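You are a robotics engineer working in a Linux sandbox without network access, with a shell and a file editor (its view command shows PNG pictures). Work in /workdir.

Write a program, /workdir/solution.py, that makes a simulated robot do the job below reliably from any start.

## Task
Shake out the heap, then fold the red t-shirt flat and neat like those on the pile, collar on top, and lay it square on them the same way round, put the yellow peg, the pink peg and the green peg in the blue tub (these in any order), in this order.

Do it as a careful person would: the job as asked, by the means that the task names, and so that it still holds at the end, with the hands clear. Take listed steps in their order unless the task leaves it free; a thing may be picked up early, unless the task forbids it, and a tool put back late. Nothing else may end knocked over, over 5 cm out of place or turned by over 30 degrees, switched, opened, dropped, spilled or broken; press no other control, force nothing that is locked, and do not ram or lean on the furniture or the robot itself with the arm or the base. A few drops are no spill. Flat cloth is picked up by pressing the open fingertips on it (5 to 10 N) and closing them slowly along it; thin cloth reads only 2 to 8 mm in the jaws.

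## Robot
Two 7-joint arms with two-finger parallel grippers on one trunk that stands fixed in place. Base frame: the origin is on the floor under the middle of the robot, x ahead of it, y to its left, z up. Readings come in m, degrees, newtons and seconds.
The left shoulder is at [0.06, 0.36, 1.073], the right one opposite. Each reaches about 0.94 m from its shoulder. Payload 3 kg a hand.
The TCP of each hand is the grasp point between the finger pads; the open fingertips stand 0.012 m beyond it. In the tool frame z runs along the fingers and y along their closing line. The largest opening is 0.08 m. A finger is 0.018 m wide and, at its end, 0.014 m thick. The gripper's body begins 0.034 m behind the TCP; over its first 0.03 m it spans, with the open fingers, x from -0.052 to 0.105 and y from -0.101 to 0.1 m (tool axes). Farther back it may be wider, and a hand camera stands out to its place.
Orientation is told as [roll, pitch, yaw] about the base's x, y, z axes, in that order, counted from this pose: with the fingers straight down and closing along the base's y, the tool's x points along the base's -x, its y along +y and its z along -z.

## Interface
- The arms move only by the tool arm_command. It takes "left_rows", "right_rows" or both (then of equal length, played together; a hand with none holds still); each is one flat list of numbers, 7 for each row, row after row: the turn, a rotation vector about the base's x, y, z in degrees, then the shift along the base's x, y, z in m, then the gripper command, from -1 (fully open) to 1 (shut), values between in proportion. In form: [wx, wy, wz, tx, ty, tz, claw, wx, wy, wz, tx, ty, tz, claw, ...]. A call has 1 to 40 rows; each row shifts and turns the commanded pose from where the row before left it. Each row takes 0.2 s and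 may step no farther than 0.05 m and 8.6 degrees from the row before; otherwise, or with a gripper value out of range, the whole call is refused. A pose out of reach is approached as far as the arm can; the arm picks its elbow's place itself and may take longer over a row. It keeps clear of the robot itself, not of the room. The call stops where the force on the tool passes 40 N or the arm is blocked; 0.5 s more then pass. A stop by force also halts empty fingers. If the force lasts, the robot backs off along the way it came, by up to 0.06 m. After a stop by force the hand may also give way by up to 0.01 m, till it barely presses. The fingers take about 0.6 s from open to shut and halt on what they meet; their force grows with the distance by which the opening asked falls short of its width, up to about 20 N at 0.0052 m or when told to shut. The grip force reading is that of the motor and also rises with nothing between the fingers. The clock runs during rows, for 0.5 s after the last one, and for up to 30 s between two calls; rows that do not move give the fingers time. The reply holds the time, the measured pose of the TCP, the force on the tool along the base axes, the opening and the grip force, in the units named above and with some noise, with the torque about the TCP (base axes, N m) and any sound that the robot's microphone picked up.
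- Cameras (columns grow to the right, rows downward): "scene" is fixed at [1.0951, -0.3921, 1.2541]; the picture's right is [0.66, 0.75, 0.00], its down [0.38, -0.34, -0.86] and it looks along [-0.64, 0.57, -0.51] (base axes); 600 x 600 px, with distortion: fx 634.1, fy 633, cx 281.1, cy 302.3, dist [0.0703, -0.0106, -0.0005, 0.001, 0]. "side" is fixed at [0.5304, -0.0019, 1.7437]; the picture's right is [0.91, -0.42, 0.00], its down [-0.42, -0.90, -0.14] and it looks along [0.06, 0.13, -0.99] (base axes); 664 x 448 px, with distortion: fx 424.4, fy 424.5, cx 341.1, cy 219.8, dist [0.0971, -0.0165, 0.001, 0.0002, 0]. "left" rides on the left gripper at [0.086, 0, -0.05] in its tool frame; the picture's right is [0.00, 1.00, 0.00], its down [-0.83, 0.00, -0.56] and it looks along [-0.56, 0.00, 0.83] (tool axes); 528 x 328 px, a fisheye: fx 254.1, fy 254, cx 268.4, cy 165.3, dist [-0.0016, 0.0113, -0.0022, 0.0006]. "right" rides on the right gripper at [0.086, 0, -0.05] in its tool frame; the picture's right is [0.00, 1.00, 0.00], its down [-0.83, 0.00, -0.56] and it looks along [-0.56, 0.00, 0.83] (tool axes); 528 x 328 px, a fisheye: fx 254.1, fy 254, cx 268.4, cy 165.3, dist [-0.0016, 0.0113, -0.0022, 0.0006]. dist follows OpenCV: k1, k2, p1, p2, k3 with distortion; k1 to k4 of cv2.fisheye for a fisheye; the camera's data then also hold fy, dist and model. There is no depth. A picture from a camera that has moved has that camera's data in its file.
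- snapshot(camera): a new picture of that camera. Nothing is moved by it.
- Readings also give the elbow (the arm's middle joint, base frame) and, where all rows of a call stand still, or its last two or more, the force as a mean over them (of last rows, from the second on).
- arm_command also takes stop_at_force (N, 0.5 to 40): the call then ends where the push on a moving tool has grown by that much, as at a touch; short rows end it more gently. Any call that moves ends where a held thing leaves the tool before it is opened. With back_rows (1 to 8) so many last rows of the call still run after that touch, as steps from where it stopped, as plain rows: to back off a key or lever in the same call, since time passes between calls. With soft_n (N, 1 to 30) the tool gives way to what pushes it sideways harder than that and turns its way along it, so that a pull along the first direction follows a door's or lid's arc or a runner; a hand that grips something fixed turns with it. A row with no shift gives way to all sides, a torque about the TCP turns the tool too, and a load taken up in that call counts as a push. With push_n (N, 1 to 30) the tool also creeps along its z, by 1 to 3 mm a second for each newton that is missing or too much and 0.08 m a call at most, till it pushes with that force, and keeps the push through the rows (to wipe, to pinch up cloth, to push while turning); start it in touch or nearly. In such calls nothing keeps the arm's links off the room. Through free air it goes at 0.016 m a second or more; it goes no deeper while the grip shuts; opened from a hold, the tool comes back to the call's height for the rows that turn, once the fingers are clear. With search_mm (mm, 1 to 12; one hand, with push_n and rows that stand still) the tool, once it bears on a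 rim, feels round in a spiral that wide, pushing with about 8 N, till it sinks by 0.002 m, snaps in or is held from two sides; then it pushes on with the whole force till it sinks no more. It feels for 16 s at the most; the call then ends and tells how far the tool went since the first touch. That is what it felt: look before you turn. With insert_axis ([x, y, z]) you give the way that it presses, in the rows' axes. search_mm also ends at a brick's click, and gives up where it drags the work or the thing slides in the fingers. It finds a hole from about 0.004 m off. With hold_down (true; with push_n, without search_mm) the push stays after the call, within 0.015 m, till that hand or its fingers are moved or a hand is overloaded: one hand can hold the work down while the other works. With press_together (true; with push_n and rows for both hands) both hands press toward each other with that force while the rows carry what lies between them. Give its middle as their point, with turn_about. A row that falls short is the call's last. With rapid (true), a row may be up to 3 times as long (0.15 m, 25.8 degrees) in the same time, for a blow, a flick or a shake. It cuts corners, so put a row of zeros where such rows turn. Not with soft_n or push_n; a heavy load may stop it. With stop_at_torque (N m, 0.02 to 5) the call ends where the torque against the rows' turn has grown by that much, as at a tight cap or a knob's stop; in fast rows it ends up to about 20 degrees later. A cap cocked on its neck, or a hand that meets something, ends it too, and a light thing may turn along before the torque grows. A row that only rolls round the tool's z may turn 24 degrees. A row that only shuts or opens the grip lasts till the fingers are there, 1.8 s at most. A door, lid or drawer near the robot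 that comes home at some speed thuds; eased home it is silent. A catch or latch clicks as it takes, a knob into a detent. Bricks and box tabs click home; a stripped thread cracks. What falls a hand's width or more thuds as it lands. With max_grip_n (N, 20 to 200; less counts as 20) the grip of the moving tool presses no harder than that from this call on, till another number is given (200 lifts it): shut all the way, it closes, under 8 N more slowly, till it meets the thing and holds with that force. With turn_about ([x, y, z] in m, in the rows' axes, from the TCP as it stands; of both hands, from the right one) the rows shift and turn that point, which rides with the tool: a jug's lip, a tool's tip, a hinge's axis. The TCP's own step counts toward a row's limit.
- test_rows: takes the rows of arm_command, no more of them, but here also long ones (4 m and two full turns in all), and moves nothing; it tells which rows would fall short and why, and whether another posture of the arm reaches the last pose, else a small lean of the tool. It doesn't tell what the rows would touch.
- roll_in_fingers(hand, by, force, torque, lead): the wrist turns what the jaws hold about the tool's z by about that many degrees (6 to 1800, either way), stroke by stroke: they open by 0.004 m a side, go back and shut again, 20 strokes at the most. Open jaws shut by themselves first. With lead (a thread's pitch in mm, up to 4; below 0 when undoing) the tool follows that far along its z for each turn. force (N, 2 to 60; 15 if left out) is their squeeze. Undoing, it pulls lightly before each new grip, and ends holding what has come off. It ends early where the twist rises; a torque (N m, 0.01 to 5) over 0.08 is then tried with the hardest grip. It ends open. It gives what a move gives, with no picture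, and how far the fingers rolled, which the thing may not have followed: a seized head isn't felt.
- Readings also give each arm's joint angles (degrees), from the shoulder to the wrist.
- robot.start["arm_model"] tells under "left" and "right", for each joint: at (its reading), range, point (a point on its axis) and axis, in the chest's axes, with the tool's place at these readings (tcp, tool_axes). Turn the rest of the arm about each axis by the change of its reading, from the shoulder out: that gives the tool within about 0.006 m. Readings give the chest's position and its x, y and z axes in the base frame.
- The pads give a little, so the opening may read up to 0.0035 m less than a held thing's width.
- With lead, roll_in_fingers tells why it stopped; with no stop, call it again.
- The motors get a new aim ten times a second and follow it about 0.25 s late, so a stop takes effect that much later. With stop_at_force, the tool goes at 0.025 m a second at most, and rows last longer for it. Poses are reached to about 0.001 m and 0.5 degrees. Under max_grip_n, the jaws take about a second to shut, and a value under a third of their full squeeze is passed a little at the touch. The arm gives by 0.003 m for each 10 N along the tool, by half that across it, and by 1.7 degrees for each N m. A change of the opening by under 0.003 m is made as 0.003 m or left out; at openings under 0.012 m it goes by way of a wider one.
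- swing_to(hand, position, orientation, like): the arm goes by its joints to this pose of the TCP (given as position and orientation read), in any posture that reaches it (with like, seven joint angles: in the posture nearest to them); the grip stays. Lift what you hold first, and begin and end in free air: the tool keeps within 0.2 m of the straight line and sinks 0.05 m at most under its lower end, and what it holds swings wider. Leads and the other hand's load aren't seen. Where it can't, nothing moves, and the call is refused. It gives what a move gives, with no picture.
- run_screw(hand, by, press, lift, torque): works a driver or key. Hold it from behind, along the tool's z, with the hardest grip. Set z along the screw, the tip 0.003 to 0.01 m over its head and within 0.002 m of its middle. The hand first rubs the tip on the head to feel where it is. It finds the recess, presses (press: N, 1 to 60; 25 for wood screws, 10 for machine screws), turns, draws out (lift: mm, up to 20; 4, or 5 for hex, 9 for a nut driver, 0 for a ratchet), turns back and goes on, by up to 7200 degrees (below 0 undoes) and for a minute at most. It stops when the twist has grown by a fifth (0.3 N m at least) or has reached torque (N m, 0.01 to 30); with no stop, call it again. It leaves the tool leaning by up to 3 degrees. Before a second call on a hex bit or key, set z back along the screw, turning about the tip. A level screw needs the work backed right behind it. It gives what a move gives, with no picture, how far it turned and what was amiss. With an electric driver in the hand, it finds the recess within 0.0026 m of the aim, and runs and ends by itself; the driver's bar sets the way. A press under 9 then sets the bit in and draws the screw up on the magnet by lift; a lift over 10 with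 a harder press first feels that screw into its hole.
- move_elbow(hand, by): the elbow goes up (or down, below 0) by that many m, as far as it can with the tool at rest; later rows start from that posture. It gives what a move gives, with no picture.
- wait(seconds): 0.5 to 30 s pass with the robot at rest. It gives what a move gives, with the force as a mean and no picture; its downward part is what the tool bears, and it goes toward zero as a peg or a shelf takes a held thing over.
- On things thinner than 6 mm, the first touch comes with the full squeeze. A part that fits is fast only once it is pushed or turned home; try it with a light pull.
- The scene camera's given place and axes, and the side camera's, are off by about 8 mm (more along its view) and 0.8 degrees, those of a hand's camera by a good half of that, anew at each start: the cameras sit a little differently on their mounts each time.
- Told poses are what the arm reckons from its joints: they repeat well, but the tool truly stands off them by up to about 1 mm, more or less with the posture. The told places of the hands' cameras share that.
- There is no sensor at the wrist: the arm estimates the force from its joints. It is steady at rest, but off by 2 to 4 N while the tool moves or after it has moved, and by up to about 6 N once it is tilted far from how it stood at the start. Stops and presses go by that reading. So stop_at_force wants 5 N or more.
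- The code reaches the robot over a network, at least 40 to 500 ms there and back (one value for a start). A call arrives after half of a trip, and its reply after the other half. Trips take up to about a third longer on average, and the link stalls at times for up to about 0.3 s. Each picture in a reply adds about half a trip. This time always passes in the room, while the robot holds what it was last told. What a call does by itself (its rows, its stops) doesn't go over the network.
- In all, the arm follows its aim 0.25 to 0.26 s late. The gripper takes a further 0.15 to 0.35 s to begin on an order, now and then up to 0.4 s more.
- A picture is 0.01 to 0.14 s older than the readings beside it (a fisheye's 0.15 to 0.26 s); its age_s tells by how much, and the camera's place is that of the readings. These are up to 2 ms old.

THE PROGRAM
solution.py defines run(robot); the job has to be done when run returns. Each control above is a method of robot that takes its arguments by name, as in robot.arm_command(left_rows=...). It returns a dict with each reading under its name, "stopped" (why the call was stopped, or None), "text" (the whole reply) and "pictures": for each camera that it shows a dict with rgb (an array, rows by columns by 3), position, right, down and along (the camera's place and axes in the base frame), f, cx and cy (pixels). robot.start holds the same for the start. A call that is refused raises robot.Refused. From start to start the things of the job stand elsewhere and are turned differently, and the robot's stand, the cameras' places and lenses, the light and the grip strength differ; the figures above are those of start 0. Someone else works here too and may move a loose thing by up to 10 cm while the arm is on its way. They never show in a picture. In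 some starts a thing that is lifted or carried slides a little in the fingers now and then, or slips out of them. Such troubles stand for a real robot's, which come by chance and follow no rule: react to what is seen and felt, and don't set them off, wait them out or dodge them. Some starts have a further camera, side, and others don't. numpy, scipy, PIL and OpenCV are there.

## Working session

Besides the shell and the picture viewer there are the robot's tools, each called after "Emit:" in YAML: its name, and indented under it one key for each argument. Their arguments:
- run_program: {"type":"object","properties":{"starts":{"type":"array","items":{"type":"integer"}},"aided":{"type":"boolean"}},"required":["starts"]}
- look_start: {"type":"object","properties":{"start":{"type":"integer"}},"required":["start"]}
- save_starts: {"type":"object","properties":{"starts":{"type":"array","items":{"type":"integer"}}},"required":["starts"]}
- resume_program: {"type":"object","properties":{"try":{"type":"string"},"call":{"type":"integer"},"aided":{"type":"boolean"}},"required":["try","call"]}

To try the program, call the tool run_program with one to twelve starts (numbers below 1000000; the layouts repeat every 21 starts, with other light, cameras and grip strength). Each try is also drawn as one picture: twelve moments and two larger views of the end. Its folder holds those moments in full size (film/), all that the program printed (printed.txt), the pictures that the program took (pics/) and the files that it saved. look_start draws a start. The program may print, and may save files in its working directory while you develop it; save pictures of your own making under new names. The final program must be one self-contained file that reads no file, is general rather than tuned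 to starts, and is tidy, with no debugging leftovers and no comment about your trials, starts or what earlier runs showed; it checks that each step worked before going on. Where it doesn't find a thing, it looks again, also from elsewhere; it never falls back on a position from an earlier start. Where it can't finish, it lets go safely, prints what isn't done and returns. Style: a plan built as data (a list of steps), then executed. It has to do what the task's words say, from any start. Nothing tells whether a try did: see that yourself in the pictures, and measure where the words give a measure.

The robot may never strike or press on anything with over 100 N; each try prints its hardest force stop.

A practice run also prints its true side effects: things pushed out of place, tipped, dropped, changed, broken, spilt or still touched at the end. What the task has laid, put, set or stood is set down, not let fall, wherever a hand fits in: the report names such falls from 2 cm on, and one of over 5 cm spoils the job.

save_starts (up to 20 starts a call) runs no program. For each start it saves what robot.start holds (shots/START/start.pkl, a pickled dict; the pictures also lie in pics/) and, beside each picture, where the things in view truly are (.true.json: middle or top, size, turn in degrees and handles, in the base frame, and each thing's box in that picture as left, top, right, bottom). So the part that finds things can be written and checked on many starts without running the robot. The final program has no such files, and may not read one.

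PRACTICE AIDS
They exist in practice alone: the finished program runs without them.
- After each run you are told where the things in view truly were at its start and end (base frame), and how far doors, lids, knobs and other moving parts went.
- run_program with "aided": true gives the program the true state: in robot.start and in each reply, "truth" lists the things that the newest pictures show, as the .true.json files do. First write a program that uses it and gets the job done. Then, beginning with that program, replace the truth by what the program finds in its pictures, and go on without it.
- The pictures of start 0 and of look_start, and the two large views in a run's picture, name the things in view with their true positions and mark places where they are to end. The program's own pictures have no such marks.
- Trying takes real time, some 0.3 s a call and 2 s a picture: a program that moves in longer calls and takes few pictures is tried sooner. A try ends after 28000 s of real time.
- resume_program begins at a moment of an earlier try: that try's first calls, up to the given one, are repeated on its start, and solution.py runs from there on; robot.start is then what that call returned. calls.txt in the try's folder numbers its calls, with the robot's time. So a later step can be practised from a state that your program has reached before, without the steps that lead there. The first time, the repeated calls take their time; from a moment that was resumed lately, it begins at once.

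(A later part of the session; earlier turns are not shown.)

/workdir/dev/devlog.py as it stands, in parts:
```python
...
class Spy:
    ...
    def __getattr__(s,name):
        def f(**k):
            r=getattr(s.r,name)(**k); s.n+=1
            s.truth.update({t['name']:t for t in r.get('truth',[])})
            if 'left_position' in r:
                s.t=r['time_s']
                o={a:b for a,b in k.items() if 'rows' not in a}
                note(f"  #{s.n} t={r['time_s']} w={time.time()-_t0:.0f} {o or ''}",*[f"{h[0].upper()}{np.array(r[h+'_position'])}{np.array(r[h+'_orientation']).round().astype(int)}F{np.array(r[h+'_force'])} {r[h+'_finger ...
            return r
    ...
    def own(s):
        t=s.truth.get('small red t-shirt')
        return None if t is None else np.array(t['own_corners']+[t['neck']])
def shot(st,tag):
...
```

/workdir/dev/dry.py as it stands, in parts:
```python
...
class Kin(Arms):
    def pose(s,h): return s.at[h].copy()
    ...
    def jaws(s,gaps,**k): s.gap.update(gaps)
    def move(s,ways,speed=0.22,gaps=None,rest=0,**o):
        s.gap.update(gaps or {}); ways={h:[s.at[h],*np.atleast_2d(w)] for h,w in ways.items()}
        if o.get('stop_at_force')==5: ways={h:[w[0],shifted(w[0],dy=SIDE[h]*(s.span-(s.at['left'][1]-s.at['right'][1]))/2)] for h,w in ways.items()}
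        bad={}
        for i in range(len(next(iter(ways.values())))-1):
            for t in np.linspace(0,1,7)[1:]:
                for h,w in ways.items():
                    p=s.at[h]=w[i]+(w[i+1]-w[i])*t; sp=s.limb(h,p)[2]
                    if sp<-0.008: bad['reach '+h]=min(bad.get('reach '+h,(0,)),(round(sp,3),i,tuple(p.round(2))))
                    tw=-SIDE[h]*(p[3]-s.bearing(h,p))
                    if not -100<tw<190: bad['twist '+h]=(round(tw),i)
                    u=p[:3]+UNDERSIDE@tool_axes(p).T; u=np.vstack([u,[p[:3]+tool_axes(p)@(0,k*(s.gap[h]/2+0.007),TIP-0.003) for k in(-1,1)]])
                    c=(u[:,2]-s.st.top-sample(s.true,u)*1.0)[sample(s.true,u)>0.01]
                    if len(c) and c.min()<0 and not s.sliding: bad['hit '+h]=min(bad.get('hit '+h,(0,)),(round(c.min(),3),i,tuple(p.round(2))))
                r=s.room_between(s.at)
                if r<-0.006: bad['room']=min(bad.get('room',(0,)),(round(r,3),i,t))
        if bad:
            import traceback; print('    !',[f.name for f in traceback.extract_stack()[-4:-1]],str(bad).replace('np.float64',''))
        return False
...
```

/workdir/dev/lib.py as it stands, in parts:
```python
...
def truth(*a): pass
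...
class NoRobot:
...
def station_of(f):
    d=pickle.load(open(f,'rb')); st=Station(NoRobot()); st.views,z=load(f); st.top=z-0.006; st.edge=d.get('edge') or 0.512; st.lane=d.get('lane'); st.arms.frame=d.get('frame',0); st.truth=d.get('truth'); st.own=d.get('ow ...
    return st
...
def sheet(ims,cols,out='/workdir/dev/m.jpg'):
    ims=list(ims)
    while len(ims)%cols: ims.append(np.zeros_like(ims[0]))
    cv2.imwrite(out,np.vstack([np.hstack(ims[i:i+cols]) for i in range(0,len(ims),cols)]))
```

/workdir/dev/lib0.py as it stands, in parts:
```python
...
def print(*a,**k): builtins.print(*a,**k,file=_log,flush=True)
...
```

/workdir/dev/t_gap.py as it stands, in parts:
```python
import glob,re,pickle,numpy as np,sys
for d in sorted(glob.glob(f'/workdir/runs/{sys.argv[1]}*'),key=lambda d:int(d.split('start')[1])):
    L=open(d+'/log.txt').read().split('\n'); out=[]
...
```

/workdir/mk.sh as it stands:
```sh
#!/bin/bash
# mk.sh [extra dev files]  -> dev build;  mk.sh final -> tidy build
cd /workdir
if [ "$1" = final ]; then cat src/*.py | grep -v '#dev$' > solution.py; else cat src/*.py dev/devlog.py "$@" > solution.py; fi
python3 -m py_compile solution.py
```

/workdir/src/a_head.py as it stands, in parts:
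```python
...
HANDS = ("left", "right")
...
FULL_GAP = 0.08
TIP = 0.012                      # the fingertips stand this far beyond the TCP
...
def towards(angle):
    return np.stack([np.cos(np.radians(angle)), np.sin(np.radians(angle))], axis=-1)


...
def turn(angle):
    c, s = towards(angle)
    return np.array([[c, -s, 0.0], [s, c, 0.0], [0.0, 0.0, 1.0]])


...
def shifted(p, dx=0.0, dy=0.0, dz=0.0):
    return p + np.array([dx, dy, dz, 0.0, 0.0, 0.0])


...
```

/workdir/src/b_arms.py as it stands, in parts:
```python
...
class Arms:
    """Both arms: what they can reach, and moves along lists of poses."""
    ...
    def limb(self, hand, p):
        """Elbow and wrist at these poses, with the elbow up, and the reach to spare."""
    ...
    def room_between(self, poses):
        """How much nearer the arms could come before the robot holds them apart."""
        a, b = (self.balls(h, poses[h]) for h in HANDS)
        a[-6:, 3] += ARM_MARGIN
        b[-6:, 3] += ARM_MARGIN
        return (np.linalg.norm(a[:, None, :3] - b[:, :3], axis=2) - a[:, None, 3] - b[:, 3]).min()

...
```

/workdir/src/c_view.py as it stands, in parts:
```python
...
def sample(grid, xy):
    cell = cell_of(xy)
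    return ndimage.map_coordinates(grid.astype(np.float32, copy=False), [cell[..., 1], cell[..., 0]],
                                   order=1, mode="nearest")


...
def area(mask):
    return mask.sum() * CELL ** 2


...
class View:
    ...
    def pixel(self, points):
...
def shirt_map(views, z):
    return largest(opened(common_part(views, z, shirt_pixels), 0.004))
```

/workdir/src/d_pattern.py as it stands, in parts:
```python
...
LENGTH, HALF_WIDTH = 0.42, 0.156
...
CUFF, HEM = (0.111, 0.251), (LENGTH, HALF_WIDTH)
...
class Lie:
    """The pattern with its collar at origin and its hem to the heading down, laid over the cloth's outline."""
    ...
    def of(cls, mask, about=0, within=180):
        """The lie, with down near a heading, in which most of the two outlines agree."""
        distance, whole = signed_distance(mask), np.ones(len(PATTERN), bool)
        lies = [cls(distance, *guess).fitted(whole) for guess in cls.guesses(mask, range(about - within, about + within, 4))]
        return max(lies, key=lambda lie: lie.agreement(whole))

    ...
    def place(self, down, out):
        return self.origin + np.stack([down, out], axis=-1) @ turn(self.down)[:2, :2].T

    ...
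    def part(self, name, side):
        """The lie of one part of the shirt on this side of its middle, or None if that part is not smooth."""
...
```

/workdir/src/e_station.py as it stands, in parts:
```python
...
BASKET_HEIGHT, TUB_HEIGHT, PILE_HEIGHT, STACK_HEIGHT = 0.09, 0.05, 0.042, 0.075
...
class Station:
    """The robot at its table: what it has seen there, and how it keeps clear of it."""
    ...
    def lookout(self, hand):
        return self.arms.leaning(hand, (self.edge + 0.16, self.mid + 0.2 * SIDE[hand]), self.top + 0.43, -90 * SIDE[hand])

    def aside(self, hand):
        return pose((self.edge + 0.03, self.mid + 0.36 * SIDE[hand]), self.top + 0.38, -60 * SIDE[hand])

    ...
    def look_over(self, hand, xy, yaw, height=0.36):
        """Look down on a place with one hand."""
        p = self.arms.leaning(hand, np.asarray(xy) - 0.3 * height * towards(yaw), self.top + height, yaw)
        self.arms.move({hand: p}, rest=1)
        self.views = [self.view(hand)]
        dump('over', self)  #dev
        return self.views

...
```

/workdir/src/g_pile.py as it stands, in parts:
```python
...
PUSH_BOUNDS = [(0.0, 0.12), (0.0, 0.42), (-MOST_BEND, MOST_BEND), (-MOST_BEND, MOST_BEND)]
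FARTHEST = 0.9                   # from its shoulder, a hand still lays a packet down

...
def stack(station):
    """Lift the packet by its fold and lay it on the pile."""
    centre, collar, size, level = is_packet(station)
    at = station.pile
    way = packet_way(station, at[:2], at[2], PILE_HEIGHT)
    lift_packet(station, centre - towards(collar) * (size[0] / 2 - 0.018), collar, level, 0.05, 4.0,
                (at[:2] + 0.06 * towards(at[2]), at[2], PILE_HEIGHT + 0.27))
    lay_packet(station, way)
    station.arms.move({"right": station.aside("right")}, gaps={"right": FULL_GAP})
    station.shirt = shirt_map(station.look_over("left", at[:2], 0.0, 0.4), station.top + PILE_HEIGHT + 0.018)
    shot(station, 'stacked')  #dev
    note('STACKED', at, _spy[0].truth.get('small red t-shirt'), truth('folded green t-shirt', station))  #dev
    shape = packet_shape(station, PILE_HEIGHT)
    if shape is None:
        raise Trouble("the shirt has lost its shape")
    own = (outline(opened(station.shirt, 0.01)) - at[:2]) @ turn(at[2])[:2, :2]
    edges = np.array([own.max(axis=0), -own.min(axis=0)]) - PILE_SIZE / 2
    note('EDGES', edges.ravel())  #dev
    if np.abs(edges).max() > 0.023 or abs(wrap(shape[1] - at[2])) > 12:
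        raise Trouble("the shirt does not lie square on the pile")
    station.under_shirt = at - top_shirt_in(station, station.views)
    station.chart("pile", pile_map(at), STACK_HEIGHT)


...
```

```bash
cd /workdir && cat dev/lib.py | head -30; cat > dev/t_room.py <<'E'
exec(open('/workdir/dev/lib.py').read())
import re,sys
rows=[]
for d in sorted(glob.glob('/workdir/runs/%s_*'%sys.argv[1])):
    a=Arms(NoRobot()); a.last=dict(a.last); prev=None
    L=open(d+'/log.txt').read().split('\n')
    for i,l in enumerate(L):
        if not l.startswith('  #'): continue
        for h,k in(('left','L'),('right','R')):
            m=re.search(k+r'\[([^\]]*)\]\[([^\]]*)\]',l)
            if m: a.last[h+'_position']=np.array(m[1].split(),float); a.last[h+'_orientation']=np.array(m[2].split(),float)
        if 'left_position' not in a.last or 'right_position' not in a.last: continue
        P={h:a.pose(h) for h in HANDS}; r=a.room_between(P)
        short='fell short' in L[i+1]
        if r<0.045 or short: rows.append((round(r,3),d[-7:],l.split()[0],'SHORT' if short else '',P['left'].round(2),P['right'].round(2)))
for r in sorted(rows,key=lambda r:r[0]): print(*r)
E
python3 dev/t_room.py 039 | cut -c1-170 | awk 'NR%2==0 || /SHORT/' | head -60
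```

```text
import pickle,glob,re,os,time
for _f in sorted(glob.glob('/workdir/src/[a-y]_*.py')): exec(compile(open(_f).read(),_f,'exec'))
np.set_printoptions(precision=3,suppress=True,linewidth=200)
def note(*a): pass
def dump(*a): pass
def truth(*a): pass
def shot(*a): pass
def load(f,frame=0):
    d=pickle.load(open(f,'rb')); vs=[]
    for p,c in zip(d['views'],d['clear']):
        v=View(p,d.get('frame',frame)); v.clear=np.unpackbits(c)[:v.clear.size].reshape(v.clear.shape)>0; vs.append(v)
    return vs,d['z']
class NoRobot:
    start={h+'_finger_gap':0.08 for h in HANDS}
def station_of(f):
    d=pickle.load(open(f,'rb')); st=Station(NoRobot()); st.views,z=load(f); st.top=z-0.006; st.edge=d.get('edge') or 0.512; st.lane=d.get('lane'); st.arms.frame=d.get('frame',0); st.truth=d.get('truth'); st.own=d.get('own')
    return st
def top(views,z):
    acc=np.zeros((*MAP_XY.shape[:2],3)); W=np.zeros(MAP_XY.shape[:2])+1e-9
    for v in views:
        rgb,c=v.from_above(z,v.picture['rgb'],v.clear); w=c/(np.linalg.norm(MAP_XY-v.position[:2],axis=2)**2+0.05)**6
        acc+=rgb*w[...,None]; W+=w
    return np.ascontiguousarray((acc/W[...,None]).astype(np.uint8)[...,::-1])
def sheet(ims,cols,out='/workdir/dev/m.jpg'):
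    ims=list(ims)
    while len(ims)%cols: ims.append(np.zeros_like(ims[0]))
    cv2.imwrite(out,np.vstack([np.hstack(ims[i:i+cols]) for i in range(0,len(ims),cols)]))
0.002 start17 #183  [  0.66   0.01   0.76 -25.    18.13  -8.45] [  0.74  -0.03   0.76 154.63 -11.4    8.66]
0.003 _start4 #274  [  0.67  -0.06   0.76 -22.    22.25  -8.99] [  0.75  -0.09   0.76 158.52 -15.7    9.29]
0.005 _start4 #273  [  0.66  -0.05   0.76 -22.    22.25  -8.99] [  0.75  -0.09   0.76 157.68 -15.92   8.63]
0.006 _start3 #175  [  0.56  -0.13   0.76 -88.37   4.38 -17.9 ] [ 0.56 -0.23  0.76 92.65  3.49 10.18]
0.007 start17 #187  [  0.57  -0.08   0.77 -90.     0.   -16.  ] [ 0.57 -0.17  0.77 89.    0.24 14.  ]
0.008 start10 #45 SHORT [  0.8    0.22   0.82 -82.    -0.    -0.  ] [  0.59   0.07   0.93 196.24   5.61   5.78]
0.008 start10 #47  [  0.8    0.22   0.82 -82.    -0.    -0.  ] [  0.59   0.07   0.93 196.24   5.61   5.78]
0.008 start10 #220  [  0.64   0.03   0.76 -27.    16.93  -8.63] [  0.72  -0.01   0.76 154.   -14.38   7.01]
0.008 start17 #182  [  0.66   0.01   0.76 -25.    18.13  -8.45] [  0.74  -0.03   0.76 154.75 -11.83   7.75]
0.008 start17 #231  [  0.57  -0.07   0.76 -89.3    5.07 -15.96] [ 0.57 -0.16  0.76 90.3   4.79 16.04]
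0.008 _start4 #272  [  0.66  -0.05   0.77 -22.    22.25  -8.99] [  0.75  -0.09   0.77 158.68 -16.07   8.35]
0.009 start10 #218  [  0.64   0.03   0.77 -27.    16.04  -8.17] [  0.72  -0.01   0.77 153.   -14.26   7.26]
0.009 start10 #223  [  0.57  -0.06   0.77 -91.    -0.28 -16.  ] [ 0.57 -0.15  0.77 90.    0.   16.  ]
0.009 start12 #45  [  0.8    0.09   0.82 -82.    -0.    -0.  ] [ 0.55  0.01  0.76 16.   -0.   -0.  ]
0.009 _start3 #179  [   0.71    0.11    0.81 -115.     -6.76  -14.5 ] [ 0.67  0.03  0.81 65.    6.76 14.5 ]
0.009 _start8 #101  [  0.58  -0.05   0.75 -89.     1.     0.02] [  0.64  -0.22   0.82 199.    -0.    -0.  ]
0.01 _start1 #159  [  0.8    0.02   0.82 -81.65   8.62  -3.8 ] [ 0.56 -0.06  0.76  3.   -0.   -0.  ]
0.01 start12 #47  [  0.8    0.09   0.82 -82.    -0.    -0.  ] [ 0.55  0.01  0.76 16.   -0.   -0.  ]
0.01 _start3 #131  [  0.57  -0.13   0.77 -90.     0.   -16.  ] [ 0.57 -0.22  0.77 90.    0.   16.  ]
0.01 _start3 #180  [   0.71    0.11    0.81 -115.     -6.76  -14.5 ] [ 0.67  0.03  0.81 65.    6.76 14.5 ]
0.011 _start1 #158  [  0.8    0.02   0.82 -81.65   8.62  -3.8 ] [ 0.56 -0.06  0.76  3.   -0.   -0.  ]
0.011 start17 #232  [   0.76    0.01    1.05 -105.72   -2.46  -15.93] [ 0.74 -0.08  1.05 75.14  3.16 15.72]
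0.011 _start3 #133  [  0.57  -0.13   0.87 -90.     0.   -16.  ] [ 0.57 -0.22  0.87 90.    0.   16.  ]
0.011 _start4 #277  [  0.57  -0.11   0.77 -90.     0.   -16.  ] [ 0.58 -0.21  0.77 90.    0.   16.  ]
0.011 _start4 #302  [  0.56  -0.11   0.77 -90.44   3.77 -16.04] [ 0.56 -0.21  0.77 89.44  4.05 15.97]
0.011 _start4 #307  [   0.72    0.14    0.81 -104.86   -3.16  -15.72] [ 0.7   0.05  0.81 75.    4.14 15.45]
0.012 start10 #139  [   0.7    -0.01    0.76 -107.     -0.     -0.  ] [  0.64  -0.16   0.8  120.     5.    -8.66]
0.012 start10 #225  [  0.57  -0.06   0.87 -91.    -0.28 -16.  ] [ 0.57 -0.15  0.87 89.    0.28 16.  ]
0.012 start17 #235  [   0.72    0.14    0.81 -105.     -4.14  -15.45] [ 0.69  0.05  0.81 75.    4.14 15.45]
0.012 start19 #81  [  0.79   0.19   0.82 -96.    -0.    -0.  ] [ 0.56  0.08  0.76 12.   -0.   -0.  ]
0.012 _start4 #45  [  0.8    0.1    0.82 -82.    -0.    -0.  ] [ 0.58  0.    0.76 10.   -0.   -0.  ]
0.012 _start4 #308  [   0.72    0.14    0.81 -105.     -4.14  -15.45] [ 0.7   0.05  0.81 75.    4.14 15.45]
0.013 start10 #138  [   0.7    -0.01    0.76 -107.     -0.     -0.  ] [  0.64  -0.17   0.8  120.     5.    -8.66]
0.013 start11 #58  [   0.81   -0.01    0.82 -202.11   10.75   -5.43] [ 0.57 -0.08  0.76 14.   -0.   -0.  ]
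0.013 start17 #122  [  0.8    0.16   0.82 -82.    -0.    -0.  ] [ 0.57  0.05  0.76 12.   -0.   -0.  ]
0.013 _start8 #103  [  0.58  -0.05   0.75 -89.     1.     0.02] [  0.64  -0.22   0.92 199.    -0.    -0.  ]
0.014 _start2 #120  [  0.8    0.02   0.82 -81.79   6.5   -3.11] [ 0.57 -0.06  0.76 12.   -0.   -0.  ]
0.014 _start3 #67  [  0.8    0.1    0.82 -82.    -0.    -0.  ] [ 0.56  0.01  0.76 12.   -0.   -0.  ]
0.014 _start4 #46  [  0.8    0.1    0.82 -82.    -0.    -0.  ] [ 0.58  0.    0.76 10.   -0.   -0.  ]
0.014 _start6 #45  [  0.79   0.11   0.82 -81.    -0.    -0.  ] [ 0.56  0.02  0.76 16.   -0.   -0.  ]
0.015 start10 #101  [  0.8    0.21   0.82 -83.    -0.    -0.  ] [ 0.58  0.09  0.76  9.   -0.   -0.  ]
0.015 start12 #121  [  0.8    0.09   0.82 -82.    -0.    -0.  ] [ 0.57 -0.    0.76  2.   -0.   -0.  ]
0.015 start14 #132  [  0.8    0.08   0.82 -82.    -0.    -0.  ] [ 0.58 -0.03  0.76 10.   -0.   -0.  ]
0.015 start17 #64  [  0.8    0.12   0.82 -82.    -0.    -0.  ] [ 0.58  0.02  0.76  7.   -0.   -0.  ]
0.015 start17 #123  [  0.8    0.16   0.82 -82.    -0.    -0.  ] [ 0.57  0.05  0.76 13.   -0.   -0.  ]
0.015 start19 #82  [  0.79   0.19   0.82 -96.    -0.    -0.  ] [ 0.56  0.08  0.76 12.   -0.   -0.  ]
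0.015 _start2 #45  [  0.8    0.07   0.82 -81.98   2.12  -0.71] [ 0.56 -0.02  0.76 14.   -0.   -0.  ]
0.015 _start3 #69  [  0.8    0.1    0.82 -82.    -0.    -0.  ] [ 0.56  0.01  0.76 12.   -0.   -0.  ]
0.015 _start8 #140  [  0.8    0.1    0.82 -82.    -0.    -0.  ] [ 0.56  0.01  0.76  6.   -0.   -0.  ]
0.016 _start1 #90  [  0.8    0.1    0.82 -82.    -0.    -0.  ] [ 0.6  -0.01  0.76  6.   -0.   -0.  ]
0.016 start14 #65  [  0.8    0.05   0.82 -81.98   2.12  -0.71] [ 0.57 -0.04  0.76 16.   -0.   -0.  ]
0.016 _start3 #68  [  0.8    0.1    0.82 -82.    -0.    -0.  ] [ 0.56  0.01  0.76 12.   -0.   -0.  ]
0.016 _start4 #120  [  0.8    0.07   0.82 -81.98   2.12  -0.71] [ 0.56 -0.02  0.76 18.   -0.   -0.  ]
0.017 start10 #103  [  0.8    0.21   0.82 -83.    -0.    -0.  ] [ 0.58  0.09  0.76  9.   -0.   -0.  ]
0.017 start19 #184  [  0.8    0.13   0.82 -81.    -0.    -0.  ] [ 0.58  0.02  0.76 -7.   -0.   -0.  ]
0.017 _start2 #47  [  0.8    0.07   0.82 -81.98   2.12  -0.71] [ 0.56 -0.02  0.75 14.   -0.   -0.  ]
0.017 _start8 #139  [  0.8    0.1    0.82 -82.    -0.    -0.  ] [ 0.56  0.    0.76  6.   -0.   -0.  ]
0.018 start19 #185  [  0.8    0.13   0.82 -81.    -0.    -0.  ] [ 0.58  0.02  0.76 -7.   -0.   -0.  ]
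0.018 start19 #325  [  0.8    0.18   0.82 -81.    -0.    -0.  ] [ 0.57  0.06  0.76  9.   -0.   -0.  ]
0.018 _start6 #46  [  0.79   0.11   0.82 -81.    -0.    -0.  ] [ 0.56  0.02  0.76 16.   -0.   -0.  ]
```

```bash
cd /workdir && python3 dev/t_room.py 039 | grep SHORT | cut -c1-170; grep -h -B1 -A1 '#12[0-2] ' runs/039_start11/log.txt | cut -c1-60 | head -3; grep -l 'fell short' runs/0[23]*/log.txt | wc -l; grep -h 'fell short' runs/02[5-9]*/log.txt runs/03[01]*/log.txt | cut -c1-200 | head -20
```

```text
0.008 start10 #45 SHORT [  0.8    0.22   0.82 -82.    -0.    -0.  ] [  0.59   0.07   0.93 196.24   5.61   5.78]
0.022 _start8 #81 SHORT [  0.8    0.1    0.82 -82.    -0.    -0.  ] [ 0.68 -0.09  0.9  11.   -0.   -0.  ]
0.027 start11 #124 SHORT [  0.63  -0.11   0.8  -19.    -0.    -0.  ] [  0.83  -0.33   0.82 -82.63  -1.53 -18.36]
0.028 start11 #122 SHORT [  0.63  -0.11   0.78 -18.    -0.    -0.  ] [  0.83  -0.33   0.8  -82.63  -1.53 -18.36]
0.075 start14 #197 SHORT [  0.59  -0.04   0.8  -22.    -0.    -0.  ] [  0.81  -0.29   0.83 -76.     4.35 -17.47]
  #119 t=311.9 w=2383  R[ 0.831 -0.328  0.765][ -4 -18 -82]F
  #120 t=313.6 w=2399 {'stop_at_force': 6} R[ 0.833 -0.328  
  #121 t=320.2 w=2465 {'push_n': 7} R[ 0.832 -0.329  0.762][
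9
    raise Trouble(f"the {h} hand fell short of {w[-1].round(3)} at {self.pose(h).round(3)}")
<run_path>.Trouble: the left hand fell short of [  0.57   -0.132   0.77  -90.      0.      0.   ] at [  0.685  -0.13    0.997 -90.2    -0.199   0.201]
    raise Trouble(f"the {h} hand fell short of {w[-1].round(3)} at {self.pose(h).round(3)}")
<run_path>.Trouble: the right hand fell short of [ 0.534 -0.124  0.792 90.     0.     0.   ] at [ 0.536 -0.123  0.903 89.85  -0.4    0.001]
SETBACK spread the shirt out the left hand fell short of [  0.617  -0.197   0.764 -47.608   6.742  -7.386] at [  0.622  -0.173   0.899 -51.552   6.124  -6.757]
```

```bash
cd /workdir && cat > dev/t_diag.py <<'E'
exec(open('/workdir/dev/lib.py').read())
import sys
out=[]
for d in sorted(glob.glob(f'/workdir/runs/{sys.argv[1]}*'),key=lambda d:int(d.split('start')[1])):
    step='';hang=False
    for l in open(d+'/log.txt'):
        if l.startswith('STEP'): step=l
        if l.startswith('HANG'): hang='shake' in step
        if l.startswith('DUMP') and hang: out.append(d+'/'+l.split()[1]+'.pkl'); hang=False
sl=float(sys.argv[2]); AG=[]
def note(*a):
    if a[0]=='  PART': AG.append(a[3])
for f in out:
    st=station_of(f); m=shirt_map(st.views,st.top+0.006); s=f[14:-9]+f' A{area(m):.3f}'
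    if area(m)<0.01: continue
    for side in (1,-1):
        lie=Lie.of(m,38*side+sl,20); AG.clear(); a=lie.part('sleeve',side); b=lie.part('shoulder',side)
        if max(AG)>0.6:
            q=b or a or lie
            s+=f' | {side:+d} sl {AG[0]:.2f} sh {AG[1]:.2f} down {q.down:.0f} neckerr {np.linalg.norm(q.place(0.016,0.)-st.own[4,:2])*1000:.0f} cufferr {np.linalg.norm(q.place(CUFF[0],CUFF[1]*side)-st.own[2:4,:2],axis=1).min()*1000:.0f}'
    lie=Lie.of(m,180+sl,32); AG.clear(); a=lie.part('hem',1); b=lie.part('hem',-1)
    if a and b: s+=f' | HEM {AG}'+' err '+str([round(np.linalg.norm(q.place(LENGTH,HALF_WIDTH*k)-st.own[:2,:2],axis=1).min()*1000) for q,k in((a,1),(b,-1))])
    print(s.replace('np.float64','').replace('np.float32',''))
E
python3 dev/t_diag.py 039 8
```

```text
Traceback (most recent call last):
  File "/workdir/dev/t_diag.py", line 17, in <module>
    lie=Lie.of(m,38*side+sl,20); AG.clear(); a=lie.part('sleeve',side); b=lie.part('shoulder',side)
  File "/workdir/src/d_pattern.py", line 42, in of
    lies = [cls(distance, *guess).fitted(whole) for guess in cls.guesses(mask, range(about - within, about + within, 4))]
                                                                               ~~~~~^^^^^^^^^^^^^^^^^^^^^^^^^^^^^^^^^^^
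TypeError: 'float' object cannot be interpreted as an integer
```

```bash
cd /workdir && sed -i 's/sl=float(/sl=int(/' dev/t_diag.py && python3 dev/t_diag.py 039 8
```

```text
039_start1/v06 A0.051
039_start1/v08 A0.081 | -1 sl 0.53 sh 0.70 down -41 neckerr 20 cufferr 38
039_start1/v10 A0.095 | +1 sl 0.80 sh 0.58 down 26 neckerr 162 cufferr 216 | -1 sl 0.74 sh 0.63 down -30 neckerr 199 cufferr 286 | HEM [(0.88), (0.96)] err [19, 4]
039_start1/v16 A0.071 | -1 sl 0.71 sh 0.92 down -53 neckerr 29 cufferr 5
039_start1/v17 A0.098 | +1 sl 0.82 sh 0.57 down 27 neckerr 255 cufferr 222 | -1 sl 0.81 sh 0.58 down -28 neckerr 206 cufferr 287 | HEM [(0.92), (0.94)] err [5, 50]
039_start1/v23 A0.083 | +1 sl 0.83 sh 0.94 down 52 neckerr 1 cufferr 16
039_start1/v24 A0.090 | +1 sl 0.84 sh 0.56 down 33 neckerr 199 cufferr 265 | -1 sl 0.84 sh 0.56 down -19 neckerr 284 cufferr 303 | HEM [(0.97), (0.93)] err [8, 4]
039_start2/v06 A0.111 | +1 sl 0.85 sh 0.58 down 36 neckerr 192 cufferr 270 | -1 sl 0.69 sh 0.58 down -17 neckerr 211 cufferr 269 | HEM [(0.85), (0.98)] err [28, 4]
039_start2/v12 A0.104 | +1 sl 0.90 sh 0.95 down 46 neckerr 2 cufferr 10
039_start2/v13 A0.111 | +1 sl 0.83 sh 0.57 down 33 neckerr 205 cufferr 261 | -1 sl 0.80 sh 0.56 down -23 neckerr 234 cufferr 290 | HEM [(0.93), (0.98)] err [2, 4]
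039_start2/v19 A0.110 | +1 sl 0.92 sh 0.94 down 47 neckerr 3 cufferr 16
039_start2/v20 A0.105 | +1 sl 0.75 sh 0.60 down 37 neckerr 187 cufferr 270 | -1 sl 0.65 sh 0.55 down -26 neckerr 212 cufferr 317 | HEM [(0.8), (0.76)] err [39, 5]
039_start3/v06 A0.059 | +1 sl 0.47 sh 0.75 down 55 neckerr 89 cufferr 110
039_start3/v08 A0.107 | +1 sl 0.79 sh 0.59 down 34 neckerr 300 cufferr 275 | -1 sl 0.72 sh 0.58 down -22 neckerr 298 cufferr 284 | HEM [(0.94), (0.9)] err [10, 20]
039_start4/v06 A0.101 | +1 sl 0.82 sh 0.59 down 31 neckerr 174 cufferr 237 | -1 sl 0.81 sh 0.60 down -24 neckerr 190 cufferr 302 | HEM [(0.98), (0.98)] err [4, 3]
039_start4/v12 A0.089 | +1 sl 0.92 sh 0.89 down 38 neckerr 1 cufferr 22
039_start4/v13 A0.103 | +1 sl 0.78 sh 0.61 down 36 neckerr 189 cufferr 271 | -1 sl 0.71 sh 0.54 down -21 neckerr 228 cufferr 327 | HEM [(0.82), (0.93)] err [22, 13]
039_start4/v19 A0.079 | +1 sl 0.96 sh 0.95 down 50 neckerr 0 cufferr 15
039_start4/v20 A0.086 | +1 sl 0.73 sh 0.67 down 28 neckerr 183 cufferr 248
039_start4/v21 A0.061 | +1 sl 0.71 sh 0.80 down 65 neckerr 15 cufferr 26
039_start4/v22 A0.090 | +1 sl 0.86 sh 0.64 down 42 neckerr 181 cufferr 260 | -1 sl 0.81 sh 0.58 down -11 neckerr 200 cufferr 192 | HEM [(0.96), (0.98)] err [3, 6]
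039_start6/v06 A0.111 | +1 sl 0.83 sh 0.60 down 35 neckerr 190 cufferr 269 | -1 sl 0.73 sh 0.68 down -2 neckerr 219 cufferr 225 | HEM [(0.9), (0.98)] err [22, 2]
039_start6/v12 A0.104 | +1 sl 0.89 sh 0.95 down 44 neckerr 11 cufferr 7
039_start6/v13 A0.103 | +1 sl 0.83 sh 0.57 down 27 neckerr 177 cufferr 233 | -1 sl 0.72 sh 0.57 down -28 neckerr 190 cufferr 301 | HEM [(0.96), (0.96)] err [9, 23]
039_start6/v19 A0.091 | -1 sl 0.96 sh 0.97 down -40 neckerr 8 cufferr 8
039_start6/v20 A0.105 | +1 sl 0.74 sh 0.60 down 31 neckerr 232 cufferr 258 | -1 sl 0.80 sh 0.60 down -25 neckerr 202 cufferr 282 | HEM [(0.95), (0.96)] err [5, 4]
039_start8/v06 A0.078 | -1 sl 0.82 sh 0.72 down -41 neckerr 203 cufferr 288
039_start8/v07 A0.076 | -1 sl 0.95 sh 0.76 down -40 neckerr 10 cufferr 7
039_start8/v08 A0.062 | -1 sl 0.80 sh 0.58 down -56 neckerr 168 cufferr 294
039_start8/v09 A0.034
039_start8/v13 A0.103 | +1 sl 0.91 sh 0.89 down 46 neckerr 3 cufferr 8
039_start8/v14 A0.105 | +1 sl 0.75 sh 0.55 down 33 neckerr 200 cufferr 264 | -1 sl 0.46 sh 0.61 down -17 neckerr 259 cufferr 331 | HEM [(0.76), (0.89)] err [35, 18]
039_start8/v20 A0.073 | -1 sl 0.69 sh 0.87 down -49 neckerr 27 cufferr 70
039_start8/v21 A0.093 | +1 sl 0.76 sh 0.56 down 33 neckerr 199 cufferr 238 | -1 sl 0.72 sh 0.58 down -27 neckerr 159 cufferr 266 | HEM [(0.95), (0.95)] err [24, 18]
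039_start10/v06 A0.108 | +1 sl 0.76 sh 0.64 down 34 neckerr 184 cufferr 260 | -1 sl 0.71 sh 0.56 down -22 neckerr 185 cufferr 275 | HEM [(0.87), (0.87)] err [28, 25]
039_start10/v11 A0.082 | -1 sl 0.97 sh 0.95 down -29 neckerr 2 cufferr 12
039_start10/v12 A0.106 | +1 sl 0.75 sh 0.54 down 31 neckerr 198 cufferr 243 | -1 sl 0.69 sh 0.54 down -36 neckerr 170 cufferr 302 | HEM [(0.96), (0.96)] err [6, 6]
039_start10/v18 A0.076 | +1 sl 0.93 sh 0.94 down 50 neckerr 2 cufferr 14
039_start10/v19 A0.096 | +1 sl 0.62 sh 0.58 down 41 neckerr 217 cufferr 296 | -1 sl 0.80 sh 0.70 down -0 neckerr 306 cufferr 243 | HEM [(0.91), (0.86)] err [19, 4]
039_start11/v06 A0.087 | -1 sl 0.92 sh 0.97 down -45 neckerr 7 cufferr 3
039_start11/v07 A0.097 | +1 sl 0.82 sh 0.60 down 35 neckerr 207 cufferr 273 | -1 sl 0.68 sh 0.59 down -19 neckerr 197 cufferr 265 | HEM [(0.73), (0.96)] err [36, 4]
039_start11/v13 A0.081 | +1 sl 0.83 sh 0.89 down 59 neckerr 2 cufferr 15
039_start12/v06 A0.103 | +1 sl 0.80 sh 0.59 down 37 neckerr 185 cufferr 268 | -1 sl 0.78 sh 0.56 down -17 neckerr 200 cufferr 291 | HEM [(0.9), (0.96)] err [40, 8]
039_start12/v12 A0.100 | +1 sl 0.91 sh 0.87 down 48 neckerr 9 cufferr 2
039_start12/v13 A0.105 | -1 sl 0.64 sh 0.59 down -28 neckerr 214 cufferr 327 | HEM [(0.77), (0.77)] err [37, 18]
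039_start12/v19 A0.117 | +1 sl 0.81 sh 0.58 down 37 neckerr 270 cufferr 300 | -1 sl 0.69 sh 0.58 down -18 neckerr 277 cufferr 318 | HEM [(0.83), (0.97)] err [28, 14]
039_start14/v06 A0.100 | +1 sl 0.92 sh 0.89 down 49 neckerr 8 cufferr 11
039_start14/v07 A0.100 | +1 sl 0.76 sh 0.61 down 37 neckerr 192 cufferr 264 | -1 sl 0.75 sh 0.60 down -20 neckerr 224 cufferr 295 | HEM [(0.87), (0.88)] err [27, 10]
039_start14/v13 A0.088 | +1 sl 0.64 sh 0.57 down 19 neckerr 308 cufferr 218 | -1 sl 0.94 sh 0.89 down -32 neckerr 12 cufferr 28
039_start14/v14 A0.095 | +1 sl 0.81 sh 0.58 down 33 neckerr 203 cufferr 242 | -1 sl 0.76 sh 0.58 down -19 neckerr 192 cufferr 237 | HEM [(0.88), (0.93)] err [24, 11]
039_start14/v20 A0.088 | +1 sl 0.93 sh 0.94 down 51 neckerr 5 cufferr 19
039_start17/v06 A0.103 | +1 sl 0.94 sh 0.90 down 47 neckerr 8 cufferr 13
039_start17/v07 A0.102 | +1 sl 0.84 sh 0.61 down 33 neckerr 188 cufferr 250 | -1 sl 0.77 sh 0.58 down -18 neckerr 231 cufferr 281 | HEM [(0.88), (0.96)] err [38, 8]
039_start17/v13 A0.104 | +1 sl 0.85 sh 0.70 down 17 neckerr 305 cufferr 207 | -1 sl 0.62 sh 0.56 down -22 neckerr 329 cufferr 307 | HEM [(0.77), (0.98)] err [15, 5]
039_start19/v06 A0.072 | +1 sl 0.54 sh 0.69 down 58 neckerr 159 cufferr 240 | HEM [(0.7), (0.97)] err [11, 11]
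039_start19/v08 A0.103 | -1 sl 0.97 sh 0.94 down -32 neckerr 10 cufferr 18
039_start19/v09 A0.107 | +1 sl 0.82 sh 0.59 down 31 neckerr 214 cufferr 268 | -1 sl 0.73 sh 0.58 down -26 neckerr 205 cufferr 303 | HEM [(0.96), (0.99)] err [13, 12]
039_start19/v15 A0.062 | -1 sl 0.73 sh 0.86 down -46 neckerr 20 cufferr 32
039_start19/v16 A0.067
039_start19/v18 A0.072 | -1 sl 0.84 sh 0.90 down -46 neckerr 10 cufferr 32
039_start19/v19 A0.083 | -1 sl 0.81 sh 0.67 down -32 neckerr 173 cufferr 320 | HEM [(0.91), (0.98)] err [13, 6]
039_start19/v25 A0.061 | -1 sl 0.42 sh 0.77 down -29 neckerr 121 cufferr 131
039_start19/v26 A0.050
039_start19/v28 A0.057 | -1 sl 0.78 sh 0.86 down -44 neckerr 14 cufferr 26
039_start19/v29 A0.076 | -1 sl 0.81 sh 0.61 down -45 neckerr 142 cufferr 306
039_start19/v31 A0.087 | -1 sl 0.95 sh 0.92 down -33 neckerr 11 cufferr 22
039_start19/v32 A0.101 | +1 sl 0.83 sh 0.61 down 28 neckerr 216 cufferr 249 | -1 sl 0.81 sh 0.57 down -25 neckerr 201 cufferr 294 | HEM [(0.95), (0.99)] err [16, 10]
```

```bash
cd /workdir && grep -h '^STACKED' runs/039_start*/log.txt | cut -c1-900; r=runs/039_start; cat > dev/t_zoom.py <<'E'
exec(open('/workdir/dev/lib.py').read())
import sys
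ims=[]
for f in sys.argv[2:]:
    st=station_of(f); t=st.truth['small red t-shirt']; z=t['centre'][2]+0.004; c=np.array(t['centre'][:2]); S=440; k=0.0008
    g=np.stack(np.meshgrid((S/2-np.arange(S))*k+c[0],(S/2-np.arange(S))*k+c[1],indexing='ij'),-1)
    v=st.views[-1]; uv=v.pixel(np.dstack([g,np.full((S,S),z)])).astype(np.float32)
    im=np.ascontiguousarray(cv2.remap(v.picture['rgb'],uv,None,cv2.INTER_CUBIC)[...,::-1])
    px=lambda p: tuple(int(x) for x in (S/2-(np.array(p[:2])-c)/k)[::-1])
    cv2.polylines(im,[np.array([px(p) for p in t['corners']])],True,(255,255,255),1)
    for p in t['own_corners']+[t['neck']]: cv2.circle(im,px(p),4,(255,255,0),1)
    C=np.array(t['corners'])[:,:2]; cv2.putText(im,f[5:-4]+' %.3f %.3f'%(np.linalg.norm(C[1]-C[0]),np.linalg.norm(C[2]-C[1])),(3,14),0,0.45,(0,255,255),1); ims.append(im)
sheet(ims,int(sys.argv[1]))
E
python3 dev/t_zoom.py 4 ${r}3/v14_look.pkl ${r}4/v27_look.pkl ${r}17/v19_look.pkl ${r}10/v24_look.pkl ${r}3/v24_over.pkl ${r}4/v34_over.pkl ${r}17/v29_over.pkl ${r}17/v38_over.pkl
```

```text
STACKED [  0.783   0.076 -15.018] {'name': 'small red t-shirt', 'centre': [0.768, 0.082, 0.793], 'corners': [[0.83, -0.04, 0.779], [0.89, 0.149, 0.798], [0.701, 0.192, 0.792], [0.651, 0.019, 0.795]], 'top_z': 0.818, 'own_corners': [[0.877, 0.094, 0.792], [0.866, 0.036, 0.788], [0.811, 0.102, 0.791], [0.803, 0.026, 0.797]], 'lies_open': 0.28, 'neck': [0.872, 0.05, 0.792]} ('truly', array([0.787, 0.077, 0.771]), np.float64(-105.0))
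STACKED [  0.763   0.04  -24.864] {'name': 'small red t-shirt', 'centre': [0.752, 0.044, 0.793], 'corners': [[0.802, -0.089, 0.791], [0.88, 0.093, 0.791], [0.702, 0.16, 0.8], [0.63, 0.01, 0.786]], 'top_z': 0.817, 'own_corners': [[0.856, 0.03, 0.788], [0.805, -0.016, 0.801], [0.812, 0.044, 0.791], [0.787, -0.001, 0.802]], 'lies_open': 0.28, 'neck': [0.847, -0.002, 0.785]} ('truly', array([0.767, 0.037, 0.771]), np.float64(-114.75))
STACKED [  0.788   0.073 -15.255] {'name': 'small red t-shirt', 'centre': [0.778, 0.073, 0.795], 'corners': [[0.845, -0.038, 0.793], [0.896, 0.132, 0.794], [0.715, 0.178, 0.792], [0.661, 0.021, 0.804]], 'top_z': 0.821, 'own_corners': [[0.887, 0.087, 0.795], [0.856, 0.006, 0.795], [0.831, 0.106, 0.805], [0.823, 0.038, 0.788]], 'lies_open': 0.27, 'neck': [0.88, 0.044, 0.787]} ('truly', array([0.79 , 0.073, 0.771]), np.float64(-105.0))
```

View /workdir/dev/m.jpg

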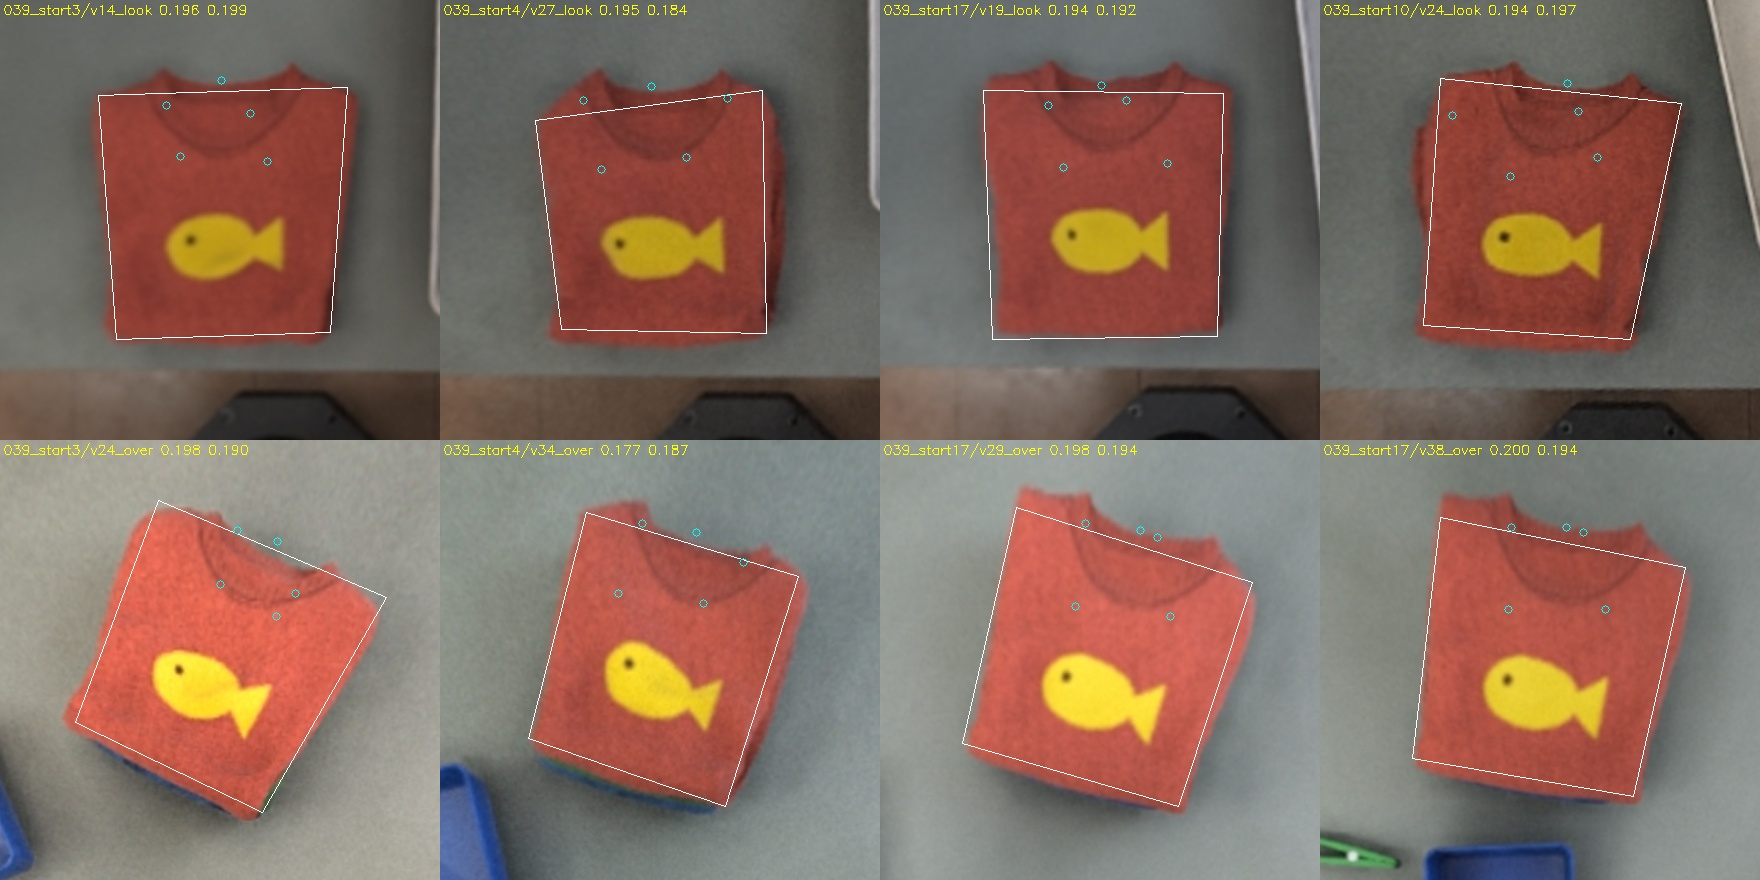

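```bash
cd /workdir && cp -r src old/src_039 && python3 - <<'E'
import re
s=open('dev/devlog.py').read()
s=s.replace("""{r[h+'_grip_force']}N" for""","""{r[h+'_grip_force']}N E{np.array(r[h+'_elbow']).round(2)}" for""")
open('dev/devlog.py','w').write(s)
E
cat > dev/e23.py <<'E'
def rel(st):
    st.look_over('left',(0.87,st.y),0.0)
    T=st.robot.truth; g=T['folded green t-shirt']; b=T['folded blue t-shirt']; R=turn(g['yaw']+90)
    return np.array([*g['centre'][:2],g['yaw']+90]), np.r_[((np.array(b['centre'])-g['centre'])@R)[:2],b['yaw']-g['yaw']]
def run(robot):
    robot=Spy(robot); st=Station(robot); arms=st.arms; st.edge=0.519; st.y=robot.truth['blue tub']['centre'][1]; st.lane=st.y+np.array([-0.58,-0.08])
    def go(w,**k):
        try: arms.move(w,**k)
        except Trouble as e: note('SHORT',e,repr(arms.last['text'][:300]))
        for h in w: note('ELB',h,arms.pose(h).round(2),'true',np.array(arms.last[h+'_elbow']),'model',arms.limb(h,arms.pose(h))[0],arms.last[h+'_joint angles'])
    go({h:st.lookout(h) for h in HANDS})
    for L,R in (([0.632,-0.112,0.85,-18,0,0],[0.83,-0.33,0.85,-82,-1.7,-18.4]),([0.588,-0.045,0.85,-22,0,0],[0.806,-0.29,0.85,-76,4.3,-17.5])):
        L,R=np.array(L,float),np.array(R,float)
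        go({'left':[shifted(L,dz=0.12),L]}); go({'right':[shifted(R,dz=0.12),R]})
        go({'left':shifted(L,dz=0.08),'right':shifted(R,dz=0.08)},speed=0.2)
        go({'right':st.lookout('right')}); go({'left':st.lookout('left')})
    for R in ([0.56,0.0,0.86,15,0,0],[0.64,-0.29,1.3,105,18,0],[0.9,-0.25,1.2,105,25,0],[0.668,-0.289,0.889,98,0,0],[0.64,-0.22,0.86,190,0,0],[0.668,-0.289,0.889,98,0,0]):
        go({'right':np.array(R,float)})
    go({'right':st.aside('right')})
    at,sh=rel(st); home=at.copy(); away=home+(0.01,-0.07,-14)
    for k,(push,lean,speed) in enumerate(((16,0,0.04),(16,10,0.04),(12,0,0.04),(12,10,0.04),(16,0,0.02),(16,16,0.04),(13,16,0.03),(16,8,0.025))):
        goal=home if k%2 else away
        def P(at): return pose(at[:2]-0.045*towards(at[2]),0.74+PILE_HEIGHT+TIP,at[2],lean*towards(at[2]))
        p=P(at); r='ok'
        try:
            arms.move({'left':[shifted(p,dz=0.08),shifted(p,dz=0.012)]},speed=(0.2,0.08),gaps={'left':FULL_GAP})
            for pn,rows in ((6,10),(push,4)): arms.jaws({'left':FULL_GAP},wait_rows=rows,push_n=pn)
            q=arms.pose('left')
            arms.move({'left':[q+P(at+(goal-at)*k)-p for k in (0.25,0.5,0.75,1)]},speed=speed,push_n=push,rest=1)
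        except Trouble as e: r=str(e)[:30]
        e=arms.pose('left')-P(goal)
        arms.move({'left':shifted(arms.pose('left'),dz=0.1)})
        at,sh2=rel(st); note('DRAG',push,lean,speed,r,'err',((at-goal)*(1000,1000,1)).round(),'shear',((sh2-sh)*(1000,1000,1)).round(),'hand err',(e[:4]*(1000,1000,1000,1)).round()); sh=sh2
E
./mk.sh dev/e23.py
```

```text
(no output)
```

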